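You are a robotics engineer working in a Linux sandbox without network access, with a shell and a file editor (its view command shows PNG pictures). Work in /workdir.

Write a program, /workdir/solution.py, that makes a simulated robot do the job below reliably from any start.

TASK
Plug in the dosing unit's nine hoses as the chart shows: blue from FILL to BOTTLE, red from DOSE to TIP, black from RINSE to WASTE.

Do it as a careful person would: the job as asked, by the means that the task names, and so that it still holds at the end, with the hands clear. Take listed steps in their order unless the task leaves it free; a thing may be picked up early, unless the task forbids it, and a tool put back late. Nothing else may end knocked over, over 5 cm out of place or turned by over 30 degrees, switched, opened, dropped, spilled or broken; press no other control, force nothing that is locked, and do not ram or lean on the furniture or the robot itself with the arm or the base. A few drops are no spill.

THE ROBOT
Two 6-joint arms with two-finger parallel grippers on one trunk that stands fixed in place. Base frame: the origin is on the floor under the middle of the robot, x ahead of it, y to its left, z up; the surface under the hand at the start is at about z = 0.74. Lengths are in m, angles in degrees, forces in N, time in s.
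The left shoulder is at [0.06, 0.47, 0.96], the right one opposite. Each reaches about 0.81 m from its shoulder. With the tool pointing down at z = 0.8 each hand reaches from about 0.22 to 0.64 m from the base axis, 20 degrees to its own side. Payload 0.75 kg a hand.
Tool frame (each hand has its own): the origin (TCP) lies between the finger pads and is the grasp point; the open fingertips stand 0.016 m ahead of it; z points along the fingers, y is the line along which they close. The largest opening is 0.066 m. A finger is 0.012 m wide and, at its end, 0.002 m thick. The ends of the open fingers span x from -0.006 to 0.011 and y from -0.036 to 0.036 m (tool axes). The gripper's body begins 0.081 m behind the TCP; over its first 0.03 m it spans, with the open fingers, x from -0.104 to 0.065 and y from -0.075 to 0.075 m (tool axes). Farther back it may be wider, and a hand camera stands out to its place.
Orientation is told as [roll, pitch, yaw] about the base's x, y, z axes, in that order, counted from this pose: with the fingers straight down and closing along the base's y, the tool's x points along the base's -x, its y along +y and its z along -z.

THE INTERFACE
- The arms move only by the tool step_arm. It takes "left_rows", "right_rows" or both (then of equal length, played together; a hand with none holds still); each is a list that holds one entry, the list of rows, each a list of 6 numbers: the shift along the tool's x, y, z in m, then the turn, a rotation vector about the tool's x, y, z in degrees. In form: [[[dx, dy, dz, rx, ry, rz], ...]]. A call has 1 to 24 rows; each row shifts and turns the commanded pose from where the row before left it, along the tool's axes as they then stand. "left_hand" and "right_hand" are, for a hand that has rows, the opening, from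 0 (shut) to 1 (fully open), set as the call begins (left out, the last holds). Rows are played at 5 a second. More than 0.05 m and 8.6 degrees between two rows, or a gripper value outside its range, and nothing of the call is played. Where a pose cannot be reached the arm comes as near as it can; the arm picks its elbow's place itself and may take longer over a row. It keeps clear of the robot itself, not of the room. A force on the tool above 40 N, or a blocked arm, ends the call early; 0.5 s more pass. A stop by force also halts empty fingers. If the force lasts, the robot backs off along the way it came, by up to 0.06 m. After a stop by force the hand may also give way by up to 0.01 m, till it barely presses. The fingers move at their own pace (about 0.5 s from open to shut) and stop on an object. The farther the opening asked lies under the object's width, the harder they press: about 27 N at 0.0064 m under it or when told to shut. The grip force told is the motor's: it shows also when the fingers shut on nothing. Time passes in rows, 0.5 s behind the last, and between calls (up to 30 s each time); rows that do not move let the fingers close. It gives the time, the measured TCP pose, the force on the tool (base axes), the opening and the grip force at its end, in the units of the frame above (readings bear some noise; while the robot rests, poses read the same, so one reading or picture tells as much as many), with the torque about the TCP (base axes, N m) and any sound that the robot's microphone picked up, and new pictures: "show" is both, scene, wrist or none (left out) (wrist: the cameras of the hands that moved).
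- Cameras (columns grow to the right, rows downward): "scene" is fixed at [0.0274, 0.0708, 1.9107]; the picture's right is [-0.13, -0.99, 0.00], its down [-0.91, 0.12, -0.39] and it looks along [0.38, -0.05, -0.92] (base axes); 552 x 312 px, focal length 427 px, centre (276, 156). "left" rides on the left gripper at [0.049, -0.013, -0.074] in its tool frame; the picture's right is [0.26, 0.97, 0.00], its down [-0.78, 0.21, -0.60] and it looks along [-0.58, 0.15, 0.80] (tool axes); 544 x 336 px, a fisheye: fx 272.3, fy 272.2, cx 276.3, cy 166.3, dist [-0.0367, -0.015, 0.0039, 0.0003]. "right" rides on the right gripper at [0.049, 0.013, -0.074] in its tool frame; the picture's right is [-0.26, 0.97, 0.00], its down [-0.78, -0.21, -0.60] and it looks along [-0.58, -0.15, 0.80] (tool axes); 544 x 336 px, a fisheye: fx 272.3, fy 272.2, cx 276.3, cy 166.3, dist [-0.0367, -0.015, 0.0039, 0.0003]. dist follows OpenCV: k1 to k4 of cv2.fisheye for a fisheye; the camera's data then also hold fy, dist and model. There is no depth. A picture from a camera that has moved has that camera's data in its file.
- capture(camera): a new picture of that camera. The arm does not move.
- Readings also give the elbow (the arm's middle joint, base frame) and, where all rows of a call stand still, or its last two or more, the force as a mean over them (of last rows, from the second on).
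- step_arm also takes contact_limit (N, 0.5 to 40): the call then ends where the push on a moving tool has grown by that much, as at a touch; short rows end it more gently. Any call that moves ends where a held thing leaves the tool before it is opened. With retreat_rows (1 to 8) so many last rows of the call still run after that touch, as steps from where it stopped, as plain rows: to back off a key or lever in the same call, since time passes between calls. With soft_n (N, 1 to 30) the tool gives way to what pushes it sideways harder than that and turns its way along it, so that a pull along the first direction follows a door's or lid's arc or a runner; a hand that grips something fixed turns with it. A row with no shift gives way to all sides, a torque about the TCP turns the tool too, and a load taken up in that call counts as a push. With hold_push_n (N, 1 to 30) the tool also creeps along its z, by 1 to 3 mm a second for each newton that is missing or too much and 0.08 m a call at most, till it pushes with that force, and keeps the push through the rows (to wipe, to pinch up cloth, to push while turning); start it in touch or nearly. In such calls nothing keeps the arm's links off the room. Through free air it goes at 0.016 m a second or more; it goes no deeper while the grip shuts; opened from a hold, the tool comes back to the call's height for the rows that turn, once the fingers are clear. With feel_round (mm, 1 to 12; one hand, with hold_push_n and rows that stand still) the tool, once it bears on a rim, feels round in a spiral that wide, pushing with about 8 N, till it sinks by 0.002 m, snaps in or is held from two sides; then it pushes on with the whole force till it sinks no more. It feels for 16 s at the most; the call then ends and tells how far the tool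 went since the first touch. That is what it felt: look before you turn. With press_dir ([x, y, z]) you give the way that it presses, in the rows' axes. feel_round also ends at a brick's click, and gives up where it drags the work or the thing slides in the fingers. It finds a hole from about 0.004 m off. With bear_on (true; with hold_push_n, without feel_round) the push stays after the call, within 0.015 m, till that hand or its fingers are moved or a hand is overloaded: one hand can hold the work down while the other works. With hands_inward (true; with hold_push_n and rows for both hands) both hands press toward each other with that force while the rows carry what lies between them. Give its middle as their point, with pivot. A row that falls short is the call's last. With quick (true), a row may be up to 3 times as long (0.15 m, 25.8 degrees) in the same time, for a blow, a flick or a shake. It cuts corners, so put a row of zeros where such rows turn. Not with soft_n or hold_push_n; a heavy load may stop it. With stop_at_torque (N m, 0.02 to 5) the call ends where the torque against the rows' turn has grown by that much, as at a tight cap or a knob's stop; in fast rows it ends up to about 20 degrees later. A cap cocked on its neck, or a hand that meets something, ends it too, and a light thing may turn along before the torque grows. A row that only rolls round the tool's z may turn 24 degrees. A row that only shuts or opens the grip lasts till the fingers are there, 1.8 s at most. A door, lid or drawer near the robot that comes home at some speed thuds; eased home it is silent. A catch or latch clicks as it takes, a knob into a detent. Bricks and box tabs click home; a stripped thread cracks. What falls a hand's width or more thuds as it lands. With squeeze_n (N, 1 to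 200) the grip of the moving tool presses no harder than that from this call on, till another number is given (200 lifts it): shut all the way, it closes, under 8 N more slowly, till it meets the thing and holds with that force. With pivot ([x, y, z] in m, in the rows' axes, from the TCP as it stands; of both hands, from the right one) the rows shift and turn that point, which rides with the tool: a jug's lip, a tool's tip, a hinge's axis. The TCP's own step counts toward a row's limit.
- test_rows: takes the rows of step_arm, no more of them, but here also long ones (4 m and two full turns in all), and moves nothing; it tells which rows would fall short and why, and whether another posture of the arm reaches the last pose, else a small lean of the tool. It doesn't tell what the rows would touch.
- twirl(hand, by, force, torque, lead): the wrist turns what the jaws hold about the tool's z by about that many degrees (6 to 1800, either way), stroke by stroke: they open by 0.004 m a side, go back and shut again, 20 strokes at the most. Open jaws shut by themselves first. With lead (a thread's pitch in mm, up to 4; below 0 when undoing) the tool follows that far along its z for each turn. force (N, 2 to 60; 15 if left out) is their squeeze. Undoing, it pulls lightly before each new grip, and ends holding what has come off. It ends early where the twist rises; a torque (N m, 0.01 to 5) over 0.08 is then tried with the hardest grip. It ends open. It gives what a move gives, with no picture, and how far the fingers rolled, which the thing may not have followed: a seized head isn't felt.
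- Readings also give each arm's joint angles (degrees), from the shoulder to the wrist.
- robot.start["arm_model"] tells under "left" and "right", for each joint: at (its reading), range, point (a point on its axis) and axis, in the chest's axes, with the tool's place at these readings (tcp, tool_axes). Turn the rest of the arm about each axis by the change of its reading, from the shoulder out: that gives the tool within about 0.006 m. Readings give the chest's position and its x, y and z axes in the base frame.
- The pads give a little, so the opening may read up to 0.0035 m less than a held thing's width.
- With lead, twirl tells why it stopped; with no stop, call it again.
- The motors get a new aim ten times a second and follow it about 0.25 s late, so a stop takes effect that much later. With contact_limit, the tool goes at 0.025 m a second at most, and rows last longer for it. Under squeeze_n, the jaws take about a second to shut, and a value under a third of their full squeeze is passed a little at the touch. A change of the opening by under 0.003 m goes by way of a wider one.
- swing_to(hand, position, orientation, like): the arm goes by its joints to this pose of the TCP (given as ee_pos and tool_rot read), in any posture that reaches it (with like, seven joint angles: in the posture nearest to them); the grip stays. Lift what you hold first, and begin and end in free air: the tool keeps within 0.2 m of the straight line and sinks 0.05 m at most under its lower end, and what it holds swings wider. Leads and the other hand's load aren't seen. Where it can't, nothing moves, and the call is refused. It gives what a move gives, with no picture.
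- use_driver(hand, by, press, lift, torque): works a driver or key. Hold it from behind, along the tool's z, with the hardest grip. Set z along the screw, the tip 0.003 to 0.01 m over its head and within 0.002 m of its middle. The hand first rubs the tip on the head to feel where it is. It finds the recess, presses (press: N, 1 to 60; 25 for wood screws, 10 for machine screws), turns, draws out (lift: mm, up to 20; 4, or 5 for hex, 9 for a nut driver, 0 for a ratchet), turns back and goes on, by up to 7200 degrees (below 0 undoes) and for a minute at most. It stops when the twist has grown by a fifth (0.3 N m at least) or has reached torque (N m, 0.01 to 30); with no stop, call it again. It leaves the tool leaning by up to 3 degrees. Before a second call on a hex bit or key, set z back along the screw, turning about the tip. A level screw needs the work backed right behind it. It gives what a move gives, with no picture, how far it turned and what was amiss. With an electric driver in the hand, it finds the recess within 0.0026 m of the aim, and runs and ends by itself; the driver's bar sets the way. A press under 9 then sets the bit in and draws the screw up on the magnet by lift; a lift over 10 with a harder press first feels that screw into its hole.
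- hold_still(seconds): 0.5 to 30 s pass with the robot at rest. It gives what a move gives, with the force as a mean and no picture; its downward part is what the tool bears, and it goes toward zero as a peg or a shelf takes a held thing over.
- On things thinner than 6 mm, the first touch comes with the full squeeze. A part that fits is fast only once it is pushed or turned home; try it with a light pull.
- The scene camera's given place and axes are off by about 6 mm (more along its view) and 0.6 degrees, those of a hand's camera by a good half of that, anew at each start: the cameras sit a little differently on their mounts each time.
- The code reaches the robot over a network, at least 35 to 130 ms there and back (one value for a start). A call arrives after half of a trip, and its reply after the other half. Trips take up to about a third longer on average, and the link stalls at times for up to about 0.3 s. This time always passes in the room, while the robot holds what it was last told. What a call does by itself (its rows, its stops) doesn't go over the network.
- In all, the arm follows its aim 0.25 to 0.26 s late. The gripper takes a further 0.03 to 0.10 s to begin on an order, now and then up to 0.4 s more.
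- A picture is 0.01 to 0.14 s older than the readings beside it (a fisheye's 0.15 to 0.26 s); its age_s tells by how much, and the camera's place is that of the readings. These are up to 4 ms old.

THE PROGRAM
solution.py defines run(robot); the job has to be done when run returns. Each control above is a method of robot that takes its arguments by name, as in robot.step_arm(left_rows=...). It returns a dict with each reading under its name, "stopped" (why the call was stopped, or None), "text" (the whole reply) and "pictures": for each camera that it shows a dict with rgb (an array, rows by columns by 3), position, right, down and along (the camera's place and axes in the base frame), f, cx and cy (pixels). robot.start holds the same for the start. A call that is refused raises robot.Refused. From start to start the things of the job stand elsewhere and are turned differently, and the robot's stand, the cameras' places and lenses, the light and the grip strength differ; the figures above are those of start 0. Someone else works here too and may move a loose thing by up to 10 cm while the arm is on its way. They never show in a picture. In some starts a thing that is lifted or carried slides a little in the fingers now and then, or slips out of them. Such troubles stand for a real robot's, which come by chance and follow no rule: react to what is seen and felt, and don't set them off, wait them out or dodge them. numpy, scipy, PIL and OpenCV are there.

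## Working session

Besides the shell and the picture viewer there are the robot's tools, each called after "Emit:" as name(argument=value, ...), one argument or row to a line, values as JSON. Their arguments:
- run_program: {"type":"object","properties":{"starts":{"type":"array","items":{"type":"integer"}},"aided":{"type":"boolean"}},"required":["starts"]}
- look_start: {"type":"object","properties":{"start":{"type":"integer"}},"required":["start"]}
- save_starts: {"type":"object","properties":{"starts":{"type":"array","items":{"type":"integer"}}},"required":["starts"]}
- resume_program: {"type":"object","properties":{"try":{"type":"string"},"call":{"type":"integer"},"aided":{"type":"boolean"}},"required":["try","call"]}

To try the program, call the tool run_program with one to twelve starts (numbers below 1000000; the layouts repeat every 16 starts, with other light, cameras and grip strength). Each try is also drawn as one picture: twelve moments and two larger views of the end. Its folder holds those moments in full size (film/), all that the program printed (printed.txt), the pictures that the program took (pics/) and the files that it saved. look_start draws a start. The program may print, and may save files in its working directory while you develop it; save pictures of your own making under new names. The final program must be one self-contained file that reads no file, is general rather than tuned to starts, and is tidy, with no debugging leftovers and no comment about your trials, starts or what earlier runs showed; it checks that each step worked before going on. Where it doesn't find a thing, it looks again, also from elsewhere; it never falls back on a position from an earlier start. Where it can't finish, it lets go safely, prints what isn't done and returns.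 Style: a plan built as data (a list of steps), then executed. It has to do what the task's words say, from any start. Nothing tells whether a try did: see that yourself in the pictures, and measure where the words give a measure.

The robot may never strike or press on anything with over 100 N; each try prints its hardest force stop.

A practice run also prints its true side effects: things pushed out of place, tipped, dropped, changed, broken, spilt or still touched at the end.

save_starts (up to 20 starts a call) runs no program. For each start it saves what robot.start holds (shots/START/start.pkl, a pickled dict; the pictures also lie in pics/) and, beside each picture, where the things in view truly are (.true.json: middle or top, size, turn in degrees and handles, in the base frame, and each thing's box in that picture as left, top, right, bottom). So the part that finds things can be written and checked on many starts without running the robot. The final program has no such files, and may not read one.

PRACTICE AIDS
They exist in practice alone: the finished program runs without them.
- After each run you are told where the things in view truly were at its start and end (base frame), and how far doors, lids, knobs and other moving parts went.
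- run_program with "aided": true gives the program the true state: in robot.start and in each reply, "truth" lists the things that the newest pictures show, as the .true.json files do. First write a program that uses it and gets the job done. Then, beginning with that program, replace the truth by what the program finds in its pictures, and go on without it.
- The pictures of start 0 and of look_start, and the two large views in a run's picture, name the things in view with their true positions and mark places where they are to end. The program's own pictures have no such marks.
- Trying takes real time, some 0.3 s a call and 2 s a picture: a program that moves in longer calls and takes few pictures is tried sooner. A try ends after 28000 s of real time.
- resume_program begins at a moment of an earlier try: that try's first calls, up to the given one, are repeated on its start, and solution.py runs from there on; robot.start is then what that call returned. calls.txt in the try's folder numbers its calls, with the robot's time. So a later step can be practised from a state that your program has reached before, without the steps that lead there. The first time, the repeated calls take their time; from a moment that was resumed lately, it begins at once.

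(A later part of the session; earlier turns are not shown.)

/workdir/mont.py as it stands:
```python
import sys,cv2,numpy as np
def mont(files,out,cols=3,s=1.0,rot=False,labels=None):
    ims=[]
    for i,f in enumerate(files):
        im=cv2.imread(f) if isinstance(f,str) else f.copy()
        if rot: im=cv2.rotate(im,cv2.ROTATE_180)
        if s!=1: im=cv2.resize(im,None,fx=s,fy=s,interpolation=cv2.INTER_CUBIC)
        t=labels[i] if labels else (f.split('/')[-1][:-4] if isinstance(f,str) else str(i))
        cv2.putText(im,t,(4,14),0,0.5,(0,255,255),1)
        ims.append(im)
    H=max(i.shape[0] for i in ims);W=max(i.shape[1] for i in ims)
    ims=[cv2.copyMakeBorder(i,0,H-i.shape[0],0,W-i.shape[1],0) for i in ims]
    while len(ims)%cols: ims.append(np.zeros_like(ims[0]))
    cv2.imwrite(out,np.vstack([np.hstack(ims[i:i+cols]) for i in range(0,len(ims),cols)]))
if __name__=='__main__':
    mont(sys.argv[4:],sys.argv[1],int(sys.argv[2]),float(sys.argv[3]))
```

Emit:
run_program(
  starts=[600001,610012,620003,630006,640007,650010,660002,670005,680009,690014,700015,710008],
)

```text
start 600001: the program ran to its end; ended at 1049 s after 650 calls; force stops 0; side effects: none; picture: runs/045_start600001/film.png
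truly, at the start (base frame, m): blue hose middle [0.352, 0.137, 0.743]; blue hose plug middle [0.233, 0.118, 0.746], turned 174.0 degrees; blue hose plug middle [0.471, 0.155, 0.746], turned -152.0 degrees; blue hose middle [0.495, -0.36, 0.743]; blue hose plug middle [0.378, -0.334, 0.746], turned 153.0 degrees; blue hose plug middle [0.613, -0.386, 0.746], turned -173.0 degrees; blue hose middle [0.49, 0.367, 0.743]; blue hose plug middle [0.371, 0.35, 0.746], turned 173.0 degrees; blue hose plug middle [0.609, 0.382, 0.746], turned -153.0 degrees; red hose middle [0.437, -0.487, 0.743]; red hose plug middle [0.317, -0.489, 0.746], turned 174.0 degrees; red hose plug middle [0.558, -0.485, 0.746], turned -168.0 degrees; red hose middle [0.367, 0.28, 0.743]; red hose plug middle [0.247, 0.288, 0.746], turned 170.0 degrees; red hose plug middle [0.487, 0.273, 0.746], turned -173.0 degrees; red hose middle [0.405, -0.303, 0.743]
truly, at the end (base frame, m): blue hose middle [0.381, 0.071, 0.793]; blue hose plug middle [0.468, 0.075, 0.831], turned 92.0 degrees; blue hose plug middle [0.413, 0.041, 0.775], turned 85.0 degrees; blue hose middle [0.381, -0.196, 0.804]; blue hose plug middle [0.413, -0.225, 0.776], turned -115.0 degrees; blue hose plug middle [0.468, -0.157, 0.832], turned 88.0 degrees; blue hose middle [0.383, -0.027, 0.792]; blue hose plug middle [0.413, -0.041, 0.775], turned 106.0 degrees; blue hose plug middle [0.468, -0.041, 0.831], turned -87.0 degrees; red hose middle [0.381, -0.207, 0.804]; red hose plug middle [0.468, -0.191, 0.832], turned -89.0 degrees; red hose plug middle [0.413, -0.191, 0.776], turned 41.0 degrees; red hose middle [0.383, 0.072, 0.8]; red hose plug middle [0.468, 0.041, 0.831], turned 95.0 degrees; red hose plug middle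 [0.413, 0.075, 0.775], turned -9.0 degrees; red hose middle [0.382, -0.105, 0.802]
All nine hoses are plugged in.

start 610012: the program ran to its end; ended at 1349 s after 739 calls; force stops 0; side effects: none; picture: runs/045_start610012/film.png
truly, at the start (base frame, m): blue hose middle [0.51, 0.188, 0.744]; blue hose plug middle [0.399, 0.141, 0.747], turned -156.0 degrees; blue hose plug middle [0.623, 0.231, 0.746], turned -71.0 degrees; blue hose middle [0.47, -0.385, 0.743]; blue hose plug middle [0.351, -0.367, 0.746], turned 157.0 degrees; blue hose plug middle [0.589, -0.403, 0.746], turned -169.0 degrees; blue hose middle [0.494, 0.275, 0.743]; blue hose plug middle [0.374, 0.271, 0.746], turned 145.0 degrees; blue hose plug middle [0.614, 0.279, 0.746], turned -153.0 degrees; red hose middle [0.381, -0.509, 0.743]; red hose plug middle [0.261, -0.513, 0.746], turned 175.0 degrees; red hose plug middle [0.501, -0.505, 0.746], turned -167.0 degrees; red hose middle [0.426, 0.264, 0.744]; red hose plug middle [0.307, 0.252, 0.746], turned -90.0 degrees; red hose plug middle [0.546, 0.274, 0.75], turned 87.0 degrees; red hose middle [0.415, -0.265, 0.743]
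truly, at the end (base frame, m): blue hose middle [0.381, 0.073, 0.795]; blue hose plug middle [0.468, 0.075, 0.831], turned 93.0 degrees; blue hose plug middle [0.413, 0.041, 0.775], turned 26.0 degrees; blue hose middle [0.385, -0.202, 0.812]; blue hose plug middle [0.413, -0.225, 0.776], turned -43.0 degrees; blue hose plug middle [0.468, -0.157, 0.831], turned 64.0 degrees; blue hose middle [0.381, -0.03, 0.795]; blue hose plug middle [0.468, -0.041, 0.831], turned 97.0 degrees; blue hose plug middle [0.413, -0.041, 0.776], turned -81.0 degrees; red hose middle [0.379, -0.099, 0.804]; red hose plug middle [0.468, -0.075, 0.831], turned -105.0 degrees; red hose plug middle [0.413, -0.109, 0.776], turned 57.0 degrees; red hose middle [0.385, 0.074, 0.807]; red hose plug middle [0.468, 0.041, 0.832], turned 89.0 degrees; red hose plug middle [0.413, 0.075, 0.775], turned 89.0 degrees; red hose middle [0.38, -0.204, 0.798]
black hose into ACID RINSE: no black plug lies where it can be taken
black hose into ACID RINSE: no black plug lies where it can be taken
All nine hoses are plugged in.

start 620003: the program ran to its end; ended at 1004 s after 636 calls; force stops 0; side effects: none; picture: runs/045_start620003/film.png
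truly, at the start (base frame, m): blue hose middle [0.461, 0.146, 0.743]; blue hose plug middle [0.348, 0.106, 0.746], turned -175.0 degrees; blue hose plug middle [0.575, 0.186, 0.746], turned -141.0 degrees; blue hose middle [0.472, -0.358, 0.743]; blue hose plug middle [0.353, -0.345, 0.746], turned 140.0 degrees; blue hose plug middle [0.59, -0.378, 0.746], turned -164.0 degrees; blue hose middle [0.373, 0.296, 0.743]; blue hose plug middle [0.254, 0.282, 0.746], turned 172.0 degrees; blue hose plug middle [0.493, 0.308, 0.746], turned -155.0 degrees; red hose middle [0.407, -0.508, 0.743]; red hose plug middle [0.289, -0.485, 0.746], turned 162.0 degrees; red hose plug middle [0.525, -0.531, 0.746], turned 180.0 degrees; red hose middle [0.348, 0.255, 0.743]; red hose plug middle [0.228, 0.245, 0.746], turned 178.0 degrees; red hose plug middle [0.468, 0.265, 0.746], turned -164.0 degrees; red hose middle [0.404, -0.327, 0.743]
truly, at the end (base frame, m): blue hose middle [0.381, -0.029, 0.796]; blue hose plug middle [0.413, -0.041, 0.776], turned 98.0 degrees; blue hose plug middle [0.468, -0.041, 0.831], turned -82.0 degrees; blue hose middle [0.381, -0.197, 0.803]; blue hose plug middle [0.413, -0.225, 0.776], turned -167.0 degrees; blue hose plug middle [0.468, -0.157, 0.831], turned 86.0 degrees; blue hose middle [0.38, 0.07, 0.795]; blue hose plug middle [0.413, 0.041, 0.775], turned -174.0 degrees; blue hose plug middle [0.468, 0.075, 0.831], turned -81.0 degrees; red hose middle [0.381, -0.206, 0.803]; red hose plug middle [0.468, -0.191, 0.832], turned -93.0 degrees; red hose plug middle [0.413, -0.191, 0.775], turned -51.0 degrees; red hose middle [0.382, 0.07, 0.802]; red hose plug middle [0.468, 0.041, 0.831], turned 93.0 degrees; red hose plug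 middle [0.413, 0.075, 0.775], turned 52.0 degrees; red hose middle [0.381, -0.104, 0.803]
All nine hoses are plugged in.

start 630006: the program ran to its end; ended at 1055 s after 654 calls; force stops 0; side effects: none; picture: runs/045_start630006/film.png
truly, at the start (base frame, m): blue hose middle [0.513, 0.155, 0.743]; blue hose plug middle [0.394, 0.138, 0.746], turned 173.0 degrees; blue hose plug middle [0.633, 0.171, 0.746], turned -153.0 degrees; blue hose middle [0.509, -0.379, 0.743]; blue hose plug middle [0.39, -0.366, 0.746], turned 159.0 degrees; blue hose plug middle [0.629, -0.393, 0.746], turned -167.0 degrees; blue hose middle [0.554, 0.25, 0.745]; blue hose plug middle [0.434, 0.252, 0.746], turned 177.0 degrees; blue hose plug middle [0.674, 0.256, 0.746], turned -151.0 degrees; red hose middle [0.526, -0.535, 0.743]; red hose plug middle [0.406, -0.529, 0.746], turned 171.0 degrees; red hose plug middle [0.646, -0.541, 0.746], turned -172.0 degrees; red hose middle [0.399, 0.283, 0.743]; red hose plug middle [0.284, 0.246, 0.746], turned -122.0 degrees; red hose plug middle [0.514, 0.317, 0.746], turned -102.0 degrees; red hose middle [0.454, -0.253, 0.743]
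truly, at the end (base frame, m): blue hose middle [0.43, 0.07, 0.797]; blue hose plug middle [0.463, 0.041, 0.776], turned 123.0 degrees; blue hose plug middle [0.518, 0.075, 0.832], turned -90.0 degrees; blue hose middle [0.434, -0.201, 0.806]; blue hose plug middle [0.463, -0.225, 0.776], turned -113.0 degrees; blue hose plug middle [0.518, -0.157, 0.832], turned 91.0 degrees; blue hose middle [0.431, -0.029, 0.796]; blue hose plug middle [0.463, -0.041, 0.775], turned 98.0 degrees; blue hose plug middle [0.518, -0.041, 0.832], turned -87.0 degrees; red hose middle [0.431, -0.202, 0.794]; red hose plug middle [0.463, -0.191, 0.776], turned -129.0 degrees; red hose plug middle [0.518, -0.191, 0.831], turned 86.0 degrees; red hose middle [0.433, 0.072, 0.808]; red hose plug middle [0.518, 0.041, 0.832], turned 90.0 degrees; red hose plug middle [0.463, 0.075, 0.776], turned -101.0 degrees; red hose middle [0.431, -0.104, 0.803]
All nine hoses are plugged in.

start 640007: the program ran to its end; ended at 1050 s after 657 calls; force stops 0; side effects: none; picture: runs/045_start640007/film.png
truly, at the start (base frame, m): blue hose middle [0.464, 0.227, 0.743]; blue hose plug middle [0.358, 0.169, 0.747], turned -151.0 degrees; blue hose plug middle [0.571, 0.282, 0.746], turned -138.0 degrees; blue hose middle [0.48, -0.303, 0.743]; blue hose plug middle [0.367, -0.262, 0.746], turned 145.0 degrees; blue hose plug middle [0.593, -0.345, 0.746], turned 179.0 degrees; blue hose middle [0.474, 0.335, 0.743]; blue hose plug middle [0.354, 0.327, 0.746], turned 169.0 degrees; blue hose plug middle [0.594, 0.343, 0.746], turned -157.0 degrees; red hose middle [0.491, -0.492, 0.743]; red hose plug middle [0.373, -0.516, 0.746], turned -175.0 degrees; red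 hose plug middle [0.609, -0.468, 0.746], turned -158.0 degrees; red hose middle [0.446, 0.132, 0.743]; red hose plug middle [0.331, 0.096, 0.746], turned -169.0 degrees; red hose plug middle [0.561, 0.168, 0.746], turned -152.0 degrees; red hose middle [0.41, -0.344, 0.743]
truly, at the end (base frame, m): blue hose middle [0.381, -0.031, 0.795]; blue hose plug middle [0.468, -0.041, 0.831], turned 98.0 degrees; blue hose plug middle [0.413, -0.041, 0.776], turned -91.0 degrees; blue hose middle [0.381, -0.196, 0.803]; blue hose plug middle [0.468, -0.157, 0.831], turned -96.0 degrees; blue hose plug middle [0.413, -0.225, 0.776], turned -126.0 degrees; blue hose middle [0.38, 0.07, 0.795]; blue hose plug middle [0.413, 0.041, 0.775], turned -137.0 degrees; blue hose plug middle [0.468, 0.075, 0.831], turned -84.0 degrees; red hose middle [0.381, -0.207, 0.803]; red hose plug middle [0.468, -0.191, 0.832], turned -89.0 degrees; red hose plug middle [0.413, -0.191, 0.775], turned -35.0 degrees; red hose middle [0.383, 0.071, 0.804]; red hose plug middle [0.413, 0.075, 0.775], turned -143.0 degrees; red hose plug middle [0.468, 0.041, 0.831], turned -86.0 degrees; red hose middle [0.383, -0.105, 0.802]
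All nine hoses are plugged in.

start 650010: the program ran to its end; ended at 1083 s after 651 calls; force stops 0; side effects: none; picture: runs/045_start650010/film.png
truly, at the start (base frame, m): blue hose middle [0.409, 0.122, 0.743]; blue hose plug middle [0.29, 0.109, 0.746], turned 172.0 degrees; blue hose plug middle [0.529, 0.135, 0.746], turned -155.0 degrees; blue hose middle [0.453, -0.394, 0.743]; blue hose plug middle [0.334, -0.379, 0.746], turned 158.0 degrees; blue hose plug middle [0.572, -0.41, 0.746], turned -168.0 degrees; blue hose middle [0.511, 0.252, 0.743]; blue hose plug middle [0.403, 0.305, 0.746], turned 143.0 degrees; blue hose plug middle [0.624, 0.213, 0.746], turned 141.0 degrees; red hose middle [0.477, -0.536, 0.743]; red hose plug middle [0.357, -0.538, 0.746], turned 175.0 degrees; red hose middle [0.454, 0.173, 0.743]; red hose plug middle [0.334, 0.174, 0.746], turned 173.0 degrees; red hose plug middle [0.575, 0.172, 0.746], turned -170.0 degrees; red hose middle [0.489, -0.29, 0.743]; red hose plug middle [0.371, -0.269, 0.746], turned 164.0 degrees
truly, at the end (base frame, m): blue hose middle [0.381, 0.069, 0.791]; blue hose plug middle [0.413, 0.041, 0.776], turned -157.0 degrees; blue hose plug middle [0.468, 0.075, 0.831], turned -86.0 degrees; blue hose middle [0.381, -0.195, 0.804]; blue hose plug middle [0.413, -0.225, 0.775], turned -135.0 degrees; blue hose plug middle [0.468, -0.157, 0.832], turned 89.0 degrees; blue hose middle [0.383, -0.028, 0.794]; blue hose plug middle [0.468, -0.041, 0.832], turned 91.0 degrees; blue hose plug middle [0.413, -0.041, 0.776], turned -85.0 degrees; red hose middle [0.382, -0.105, 0.802]; red hose plug middle [0.468, -0.075, 0.831], turned -93.0 degrees; red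 hose plug middle [0.413, -0.109, 0.776], turned -40.0 degrees; red hose middle [0.389, 0.079, 0.81]; red hose plug middle [0.413, 0.075, 0.776], turned 32.0 degrees; red hose plug middle [0.468, 0.041, 0.831], turned -87.0 degrees; red hose middle [0.382, -0.206, 0.802]
All nine hoses are plugged in.

start 660002: the program ran to its end; ended at 1114 s after 668 calls; force stops 0; side effects: none; picture: runs/045_start660002/film.png
truly, at the start (base frame, m): blue hose middle [0.376, 0.152, 0.743]; blue hose plug middle [0.255, 0.158, 0.746], turned 162.0 degrees; blue hose plug middle [0.496, 0.145, 0.746], turned -164.0 degrees; blue hose middle [0.456, -0.309, 0.743]; blue hose plug middle [0.34, -0.279, 0.746], turned 151.0 degrees; blue hose plug middle [0.573, -0.339, 0.746], turned -175.0 degrees; blue hose middle [0.451, 0.316, 0.743]; blue hose plug middle [0.332, 0.296, 0.746], turned 6.0 degrees; blue hose plug middle [0.569, 0.334, 0.746], turned -57.0 degrees; red hose middle [0.481, -0.544, 0.743]; red hose plug middle [0.364, -0.516, 0.746], turned 160.0 degrees; red hose plug middle [0.598, -0.572, 0.746], turned 177.0 degrees; red hose middle [0.476, 0.212, 0.746]; red hose plug middle [0.387, 0.291, 0.747], turned 55.0 degrees; red hose plug middle [0.583, 0.161, 0.746], turned -156.0 degrees; red hose middle [0.47, -0.355, 0.743]
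truly, at the end (base frame, m): blue hose middle [0.382, 0.069, 0.792]; blue hose plug middle [0.413, 0.041, 0.776], turned 146.0 degrees; blue hose plug middle [0.468, 0.075, 0.832], turned -89.0 degrees; blue hose middle [0.384, -0.2, 0.807]; blue hose plug middle [0.413, -0.225, 0.776], turned 91.0 degrees; blue hose plug middle [0.468, -0.157, 0.832], turned 89.0 degrees; blue hose middle [0.383, -0.027, 0.795]; blue hose plug middle [0.413, -0.041, 0.776], turned 99.0 degrees; blue hose plug middle [0.468, -0.041, 0.832], turned -89.0 degrees; red hose middle [0.381, -0.203, 0.796]; red hose plug middle [0.413, -0.191, 0.776], turned 86.0 degrees; red hose plug middle [0.468, -0.191, 0.831], turned 89.0 degrees; red hose middle [0.386, 0.076, 0.809]; red hose plug middle [0.468, 0.041, 0.832], turned 92.0 degrees; red hose plug middle [0.413, 0.075, 0.776], turned 91.0 degrees; red hose middle [0.38, -0.102, 0.802]
All nine hoses are plugged in.

start 670005: the program ran to its end; ended at 1075 s after 660 calls; force stops 0; side effects: none; picture: runs/045_start670005/film.png
truly, at the start (base frame, m): blue hose middle [0.44, 0.134, 0.743]; blue hose plug middle [0.325, 0.099, 0.746], turned -177.0 degrees; blue hose plug middle [0.555, 0.169, 0.746], turned -144.0 degrees; blue hose middle [0.474, -0.392, 0.743]; blue hose plug middle [0.363, -0.345, 0.746], turned -174.0 degrees; blue hose plug middle [0.582, -0.445, 0.746], turned -136.0 degrees; blue hose middle [0.425, 0.352, 0.743]; blue hose plug middle [0.307, 0.328, 0.746], turned 177.0 degrees; blue hose plug middle [0.543, 0.374, 0.746], turned -150.0 degrees; red hose middle [0.49, -0.545, 0.743]; red hose plug middle [0.376, -0.509, 0.746], turned 156.0 degrees; red hose plug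 middle [0.605, -0.582, 0.746], turned 173.0 degrees; red hose middle [0.479, 0.271, 0.743]; red hose plug middle [0.361, 0.252, 0.746], turned -177.0 degrees; red hose plug middle [0.598, 0.29, 0.746], turned -160.0 degrees; red hose middle [0.446, -0.267, 0.743]
truly, at the end (base frame, m): blue hose middle [0.382, -0.028, 0.795]; blue hose plug middle [0.413, -0.041, 0.776], turned 96.0 degrees; blue hose plug middle [0.468, -0.041, 0.831], turned -82.0 degrees; blue hose middle [0.384, -0.2, 0.806]; blue hose plug middle [0.468, -0.157, 0.832], turned -92.0 degrees; blue hose plug middle [0.413, -0.225, 0.776], turned -4.0 degrees; blue hose middle [0.381, 0.072, 0.796]; blue hose plug middle [0.413, 0.041, 0.775], turned -146.0 degrees; blue hose plug middle [0.468, 0.075, 0.832], turned -89.0 degrees; red hose middle [0.381, -0.202, 0.794]; red hose plug middle [0.413, -0.191, 0.776], turned 139.0 degrees; red hose plug middle [0.468, -0.191, 0.831], turned 87.0 degrees; red hose middle [0.383, 0.071, 0.802]; red hose plug middle [0.468, 0.041, 0.832], turned 91.0 degrees; red hose plug middle [0.413, 0.075, 0.776], turned 75.0 degrees; red hose middle [0.38, -0.103, 0.803]
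All nine hoses are plugged in.

start 680009: the program ran to its end; ended at 1025 s after 623 calls; force stops 0; side effects: none; picture: runs/045_start680009/film.png
truly, at the start (base frame, m): blue hose middle [0.43, 0.101, 0.743]; blue hose plug middle [0.311, 0.081, 0.746], turned 175.0 degrees; blue hose plug middle [0.548, 0.121, 0.746], turned -151.0 degrees; blue hose middle [0.389, -0.411, 0.743]; blue hose plug middle [0.269, -0.417, 0.746], turned 168.0 degrees; blue hose plug middle [0.509, -0.405, 0.746], turned -158.0 degrees; blue hose middle [0.411, 0.28, 0.743]; blue hose plug middle [0.293, 0.307, 0.746], turned 152.0 degrees; blue hose plug middle [0.528, 0.253, 0.746], turned -174.0 degrees; red hose middle [0.406, -0.529, 0.743]; red hose plug middle [0.286, -0.531, 0.746], turned -179.0 degrees; red hose plug middle [0.526, -0.526, 0.746], turned -178.0 degrees; red hose middle [0.511, 0.102, 0.743]; red hose plug middle [0.393, 0.078, 0.746], turned -175.0 degrees; red hose plug middle [0.629, 0.126, 0.746], turned -158.0 degrees; red hose middle [0.406, -0.334, 0.743]
truly, at the end (base frame, m): blue hose middle [0.382, -0.078, 0.795]; blue hose plug middle [0.413, -0.091, 0.776], turned 90.0 degrees; blue hose plug middle [0.468, -0.09, 0.832], turned -89.0 degrees; blue hose middle [0.383, -0.25, 0.804]; blue hose plug middle [0.468, -0.207, 0.832], turned -92.0 degrees; blue hose plug middle [0.413, -0.275, 0.775], turned -63.0 degrees; blue hose middle [0.38, 0.021, 0.795]; blue hose plug middle [0.413, -0.009, 0.776], turned -136.0 degrees; blue hose plug middle [0.468, 0.025, 0.831], turned -85.0 degrees; red hose middle [0.381, -0.253, 0.8]; red hose plug middle [0.468, -0.241, 0.832], turned -90.0 degrees; red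 hose plug middle [0.413, -0.241, 0.775], turned -66.0 degrees; red hose middle [0.384, 0.022, 0.802]; red hose plug middle [0.413, 0.025, 0.775], turned 106.0 degrees; red hose plug middle [0.468, -0.009, 0.831], turned -88.0 degrees; red hose middle [0.382, -0.154, 0.802]
All nine hoses are plugged in.

start 690014: the program ran to its end; ended at 1176 s after 685 calls; force stops 0; side effects: none; picture: runs/045_start690014/film.png
truly, at the start (base frame, m): blue hose middle [0.539, 0.157, 0.743]; blue hose plug middle [0.419, 0.144, 0.746], turned 151.0 degrees; blue hose plug middle [0.659, 0.163, 0.746], turned -129.0 degrees; blue hose middle [0.506, -0.424, 0.743]; blue hose plug middle [0.395, -0.379, 0.746], turned 130.0 degrees; blue hose plug middle [0.618, -0.469, 0.746], turned 163.0 degrees; blue hose middle [0.481, 0.349, 0.743]; blue hose plug middle [0.361, 0.348, 0.746], turned 166.0 degrees; blue hose plug middle [0.601, 0.35, 0.746], turned -160.0 degrees; red hose middle [0.515, -0.541, 0.743]; red hose plug middle [0.396, -0.526, 0.746], turned 167.0 degrees; red hose plug middle [0.635, -0.556, 0.746], turned -176.0 degrees; red hose middle [0.461, 0.237, 0.743]; red hose plug middle [0.341, 0.238, 0.746], turned 173.0 degrees; red hose plug middle [0.581, 0.234, 0.746], turned -170.0 degrees; red hose middle [0.393, -0.263, 0.743]
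truly, at the end (base frame, m): blue hose middle [0.381, 0.068, 0.792]; blue hose plug middle [0.413, 0.041, 0.776], turned -130.0 degrees; blue hose plug middle [0.468, 0.075, 0.831], turned -89.0 degrees; blue hose middle [0.384, -0.2, 0.807]; blue hose plug middle [0.468, -0.157, 0.832], turned -90.0 degrees; blue hose plug middle [0.413, -0.225, 0.776], turned 61.0 degrees; blue hose middle [0.382, -0.029, 0.794]; blue hose plug middle [0.413, -0.041, 0.776], turned 97.0 degrees; blue hose plug middle [0.468, -0.041, 0.831], turned -87.0 degrees; red hose middle [0.381, -0.203, 0.796]; red hose plug middle [0.413, -0.191, 0.776], turned -151.0 degrees; red hose plug middle [0.468, -0.191, 0.832], turned 89.0 degrees; red hose middle [0.383, 0.072, 0.801]; red hose plug middle [0.468, 0.041, 0.832], turned 91.0 degrees; red hose plug middle [0.413, 0.075, 0.776], turned -56.0 degrees; red hose middle [0.382, -0.104, 0.802]
blue hose into ACID BOTTLE: no blue plug lies where it can be taken
blue hose into ACID BOTTLE: no blue plug lies where it can be taken
All nine hoses are plugged in.

start 700015: the program ran to its end; ended at 1393 s after 726 calls; force stops 0; side effects: none; picture: runs/045_start700015/film.png
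truly, at the start (base frame, m): blue hose middle [0.435, 0.127, 0.745]; blue hose plug middle [0.315, 0.126, 0.746], turned 85.0 degrees; blue hose plug middle [0.555, 0.115, 0.747], turned 170.0 degrees; blue hose middle [0.509, -0.316, 0.743]; blue hose plug middle [0.41, -0.249, 0.746], turned -142.0 degrees; blue hose plug middle [0.613, -0.377, 0.746], turned 151.0 degrees; blue hose middle [0.368, 0.305, 0.743]; blue hose plug middle [0.248, 0.305, 0.746], turned 165.0 degrees; blue hose plug middle [0.488, 0.304, 0.746], turned -161.0 degrees; red hose middle [0.526, -0.53, 0.743]; red hose plug middle [0.416, -0.58, 0.746], turned -142.0 degrees; red hose plug middle [0.634, -0.478, 0.746], turned -123.0 degrees; red hose middle [0.51, 0.138, 0.743]; red hose plug middle [0.396, 0.102, 0.746], turned -100.0 degrees; red hose plug middle [0.619, 0.187, 0.746], turned -144.0 degrees; red hose middle [0.417, -0.294, 0.744]
truly, at the end (base frame, m): blue hose middle [0.38, 0.07, 0.796]; blue hose plug middle [0.413, 0.041, 0.775], turned -141.0 degrees; blue hose plug middle [0.468, 0.075, 0.832], turned -88.0 degrees; blue hose middle [0.381, -0.198, 0.805]; blue hose plug middle [0.468, -0.157, 0.831], turned -93.0 degrees; blue hose plug middle [0.413, -0.225, 0.776], turned -90.0 degrees; blue hose middle [0.381, -0.028, 0.796]; blue hose plug middle [0.468, -0.041, 0.832], turned 92.0 degrees; blue hose plug middle [0.413, -0.041, 0.776], turned -94.0 degrees; red hose middle [0.381, -0.206, 0.803]; red hose plug middle [0.468, -0.191, 0.832], turned -96.0 degrees; red hose plug middle [0.413, -0.191, 0.776], turned 11.0 degrees; red hose middle [0.383, 0.072, 0.808]; red hose plug middle [0.468, 0.041, 0.832], turned 90.0 degrees; red hose plug middle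 [0.413, 0.075, 0.776], turned 90.0 degrees; red hose middle [0.381, -0.104, 0.801]
red hose into ACID DOSE: no red plug lies where it can be taken
red hose into ACID DOSE: no red plug lies where it can be taken
All nine hoses are plugged in.

start 710008: the program ran to its end; ended at 1010 s after 639 calls; force stops 0; side effects: none; picture: runs/045_start710008/film.png
truly, at the start (base frame, m): blue hose middle [0.486, 0.143, 0.743]; blue hose plug middle [0.371, 0.107, 0.746], turned -177.0 degrees; blue hose plug middle [0.601, 0.178, 0.746], turned -144.0 degrees; blue hose middle [0.467, -0.274, 0.743]; blue hose plug middle [0.351, -0.244, 0.746], turned 151.0 degrees; blue hose plug middle [0.584, -0.305, 0.746], turned -176.0 degrees; blue hose middle [0.496, 0.334, 0.743]; blue hose plug middle [0.376, 0.344, 0.746], turned 161.0 degrees; blue hose plug middle [0.615, 0.324, 0.746], turned -166.0 degrees; red hose middle [0.49, -0.406, 0.745]; red hose plug middle [0.381, -0.359, 0.747], turned 149.0 degrees; red hose plug middle [0.608, -0.423, 0.746], turned 108.0 degrees; red hose middle [0.423, 0.278, 0.743]; red hose plug middle [0.303, 0.275, 0.746], turned 175.0 degrees; red hose plug middle [0.543, 0.282, 0.746], turned -168.0 degrees; red hose middle [0.496, -0.342, 0.743]
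truly, at the end (base frame, m): blue hose middle [0.38, 0.07, 0.796]; blue hose plug middle [0.468, 0.075, 0.832], turned 91.0 degrees; blue hose plug middle [0.413, 0.041, 0.776], turned 89.0 degrees; blue hose middle [0.386, -0.202, 0.807]; blue hose plug middle [0.413, -0.225, 0.775], turned 138.0 degrees; blue hose plug middle [0.468, -0.157, 0.831], turned 89.0 degrees; blue hose middle [0.381, -0.03, 0.795]; blue hose plug middle [0.468, -0.041, 0.832], turned 95.0 degrees; blue hose plug middle [0.413, -0.041, 0.775], turned -79.0 degrees; red hose middle [0.38, -0.204, 0.801]; red hose plug middle [0.468, -0.191, 0.832], turned -90.0 degrees; red hose plug middle [0.413, -0.191, 0.775], turned 35.0 degrees; red hose middle [0.383, 0.071, 0.802]; red hose plug middle [0.468, 0.041, 0.832], turned 92.0 degrees; red hose plug middle [0.413, 0.075, 0.776], turned -37.0 degrees; red hose middle [0.381, -0.103, 0.803]
All nine hoses are plugged in.
```

```bash
cd /workdir; cat t60.py; python3 t60.py 045_start600001 045_start610012 045_start620003 045_start630006 045_start640007 045_start650010; cp v/a.png v/b.png; python3 t60.py 045_start660002 045_start670005 045_start680009 045_start690014 045_start700015 045_start710008; grep -il "thud\|heard" runs/045_*/calls.txt runs/045_*/printed.txt; md5sum solution.py runs/045_start600001/solution.py; cp solution.py dev/clean.py
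```

```text
"""Montage of the last three pictures that each try took (the closing inspection)."""
import sys,glob,cv2,numpy as np,re
from mont import mont
ims=[];lab=[]
for r in sys.argv[1:]:
    f=sorted(glob.glob(f'runs/{r}/pics/*.png'),key=lambda s:int(re.search(r'/(\d+)_',s.split('pics')[1]).group(1)))[-3:]
    for p in f:
        im=cv2.imread(p)
        ims.append(np.uint8(255*(im[20:260,90:460]/255.)**.8));lab.append(r[4:]+' '+p.split('/')[-1][:-4])
mont(ims,'v/a.png',3,1.25,labels=lab)
ce715d4efd4c01e5a5d203319f4d4964  solution.py
ce715d4efd4c01e5a5d203319f4d4964  runs/045_start600001/solution.py
```

View /workdir/v/b.png

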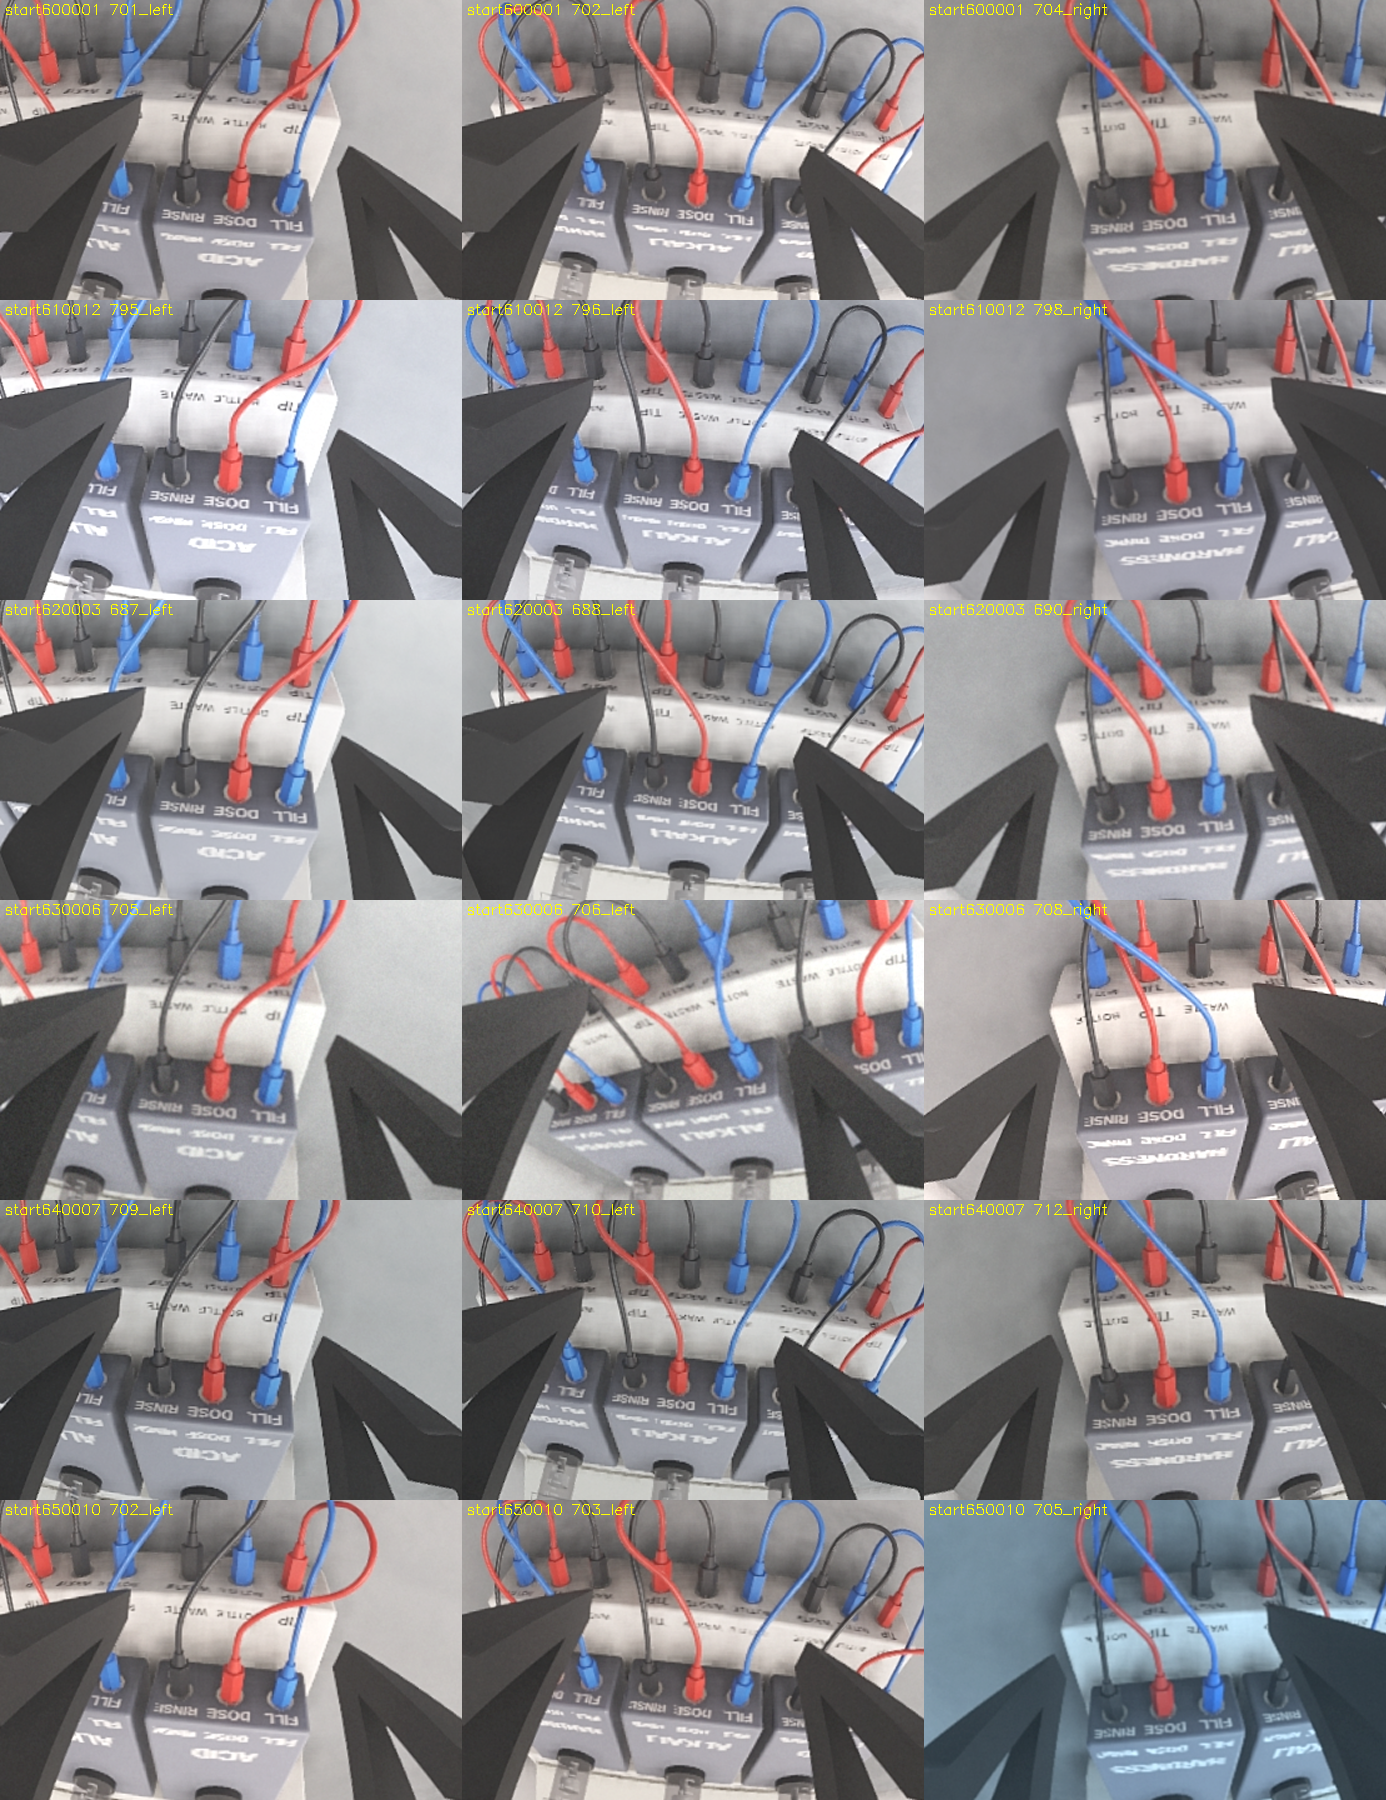

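View /workdir/v/a.png

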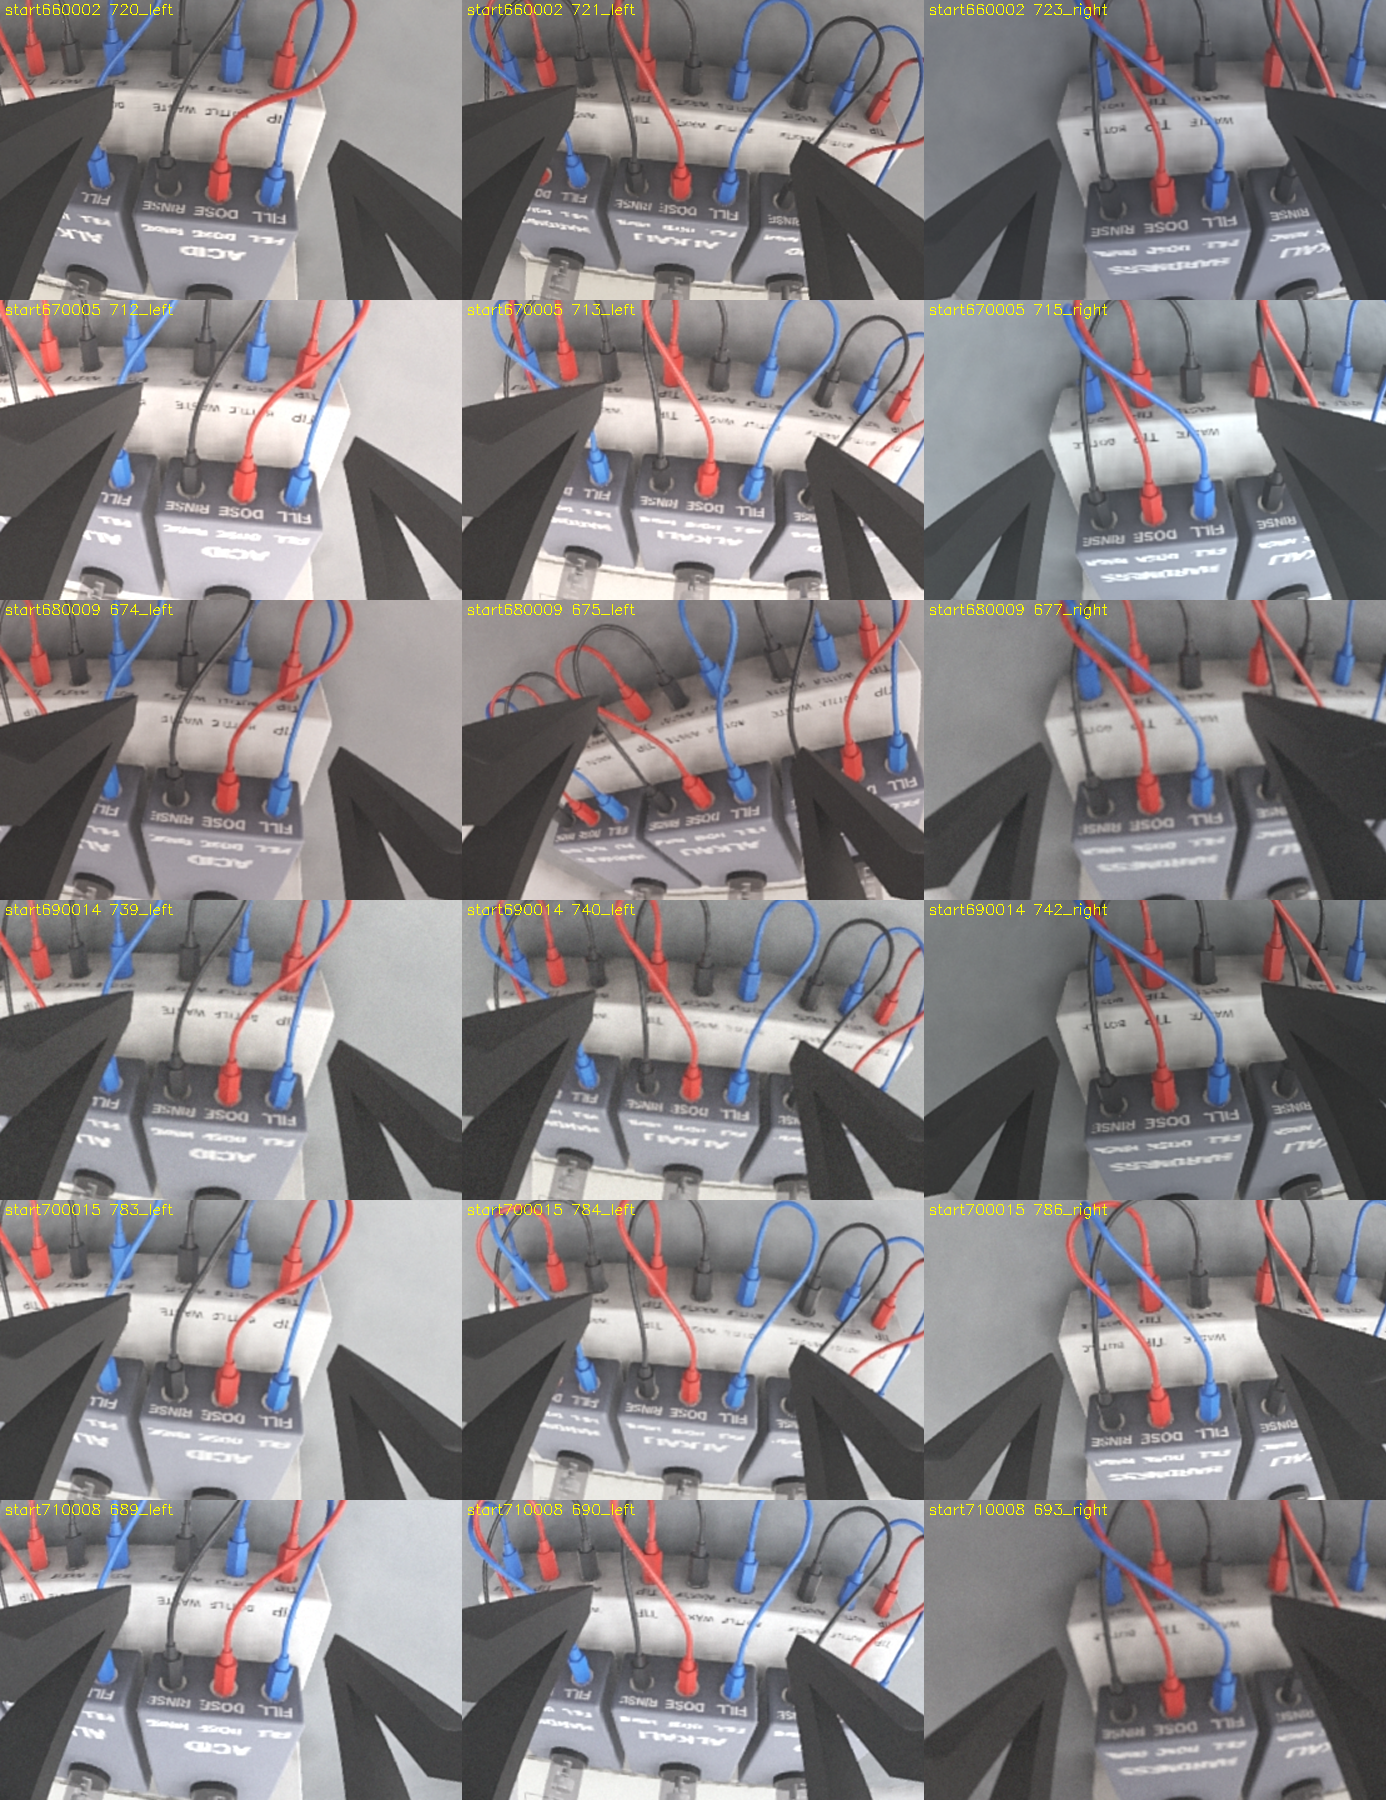

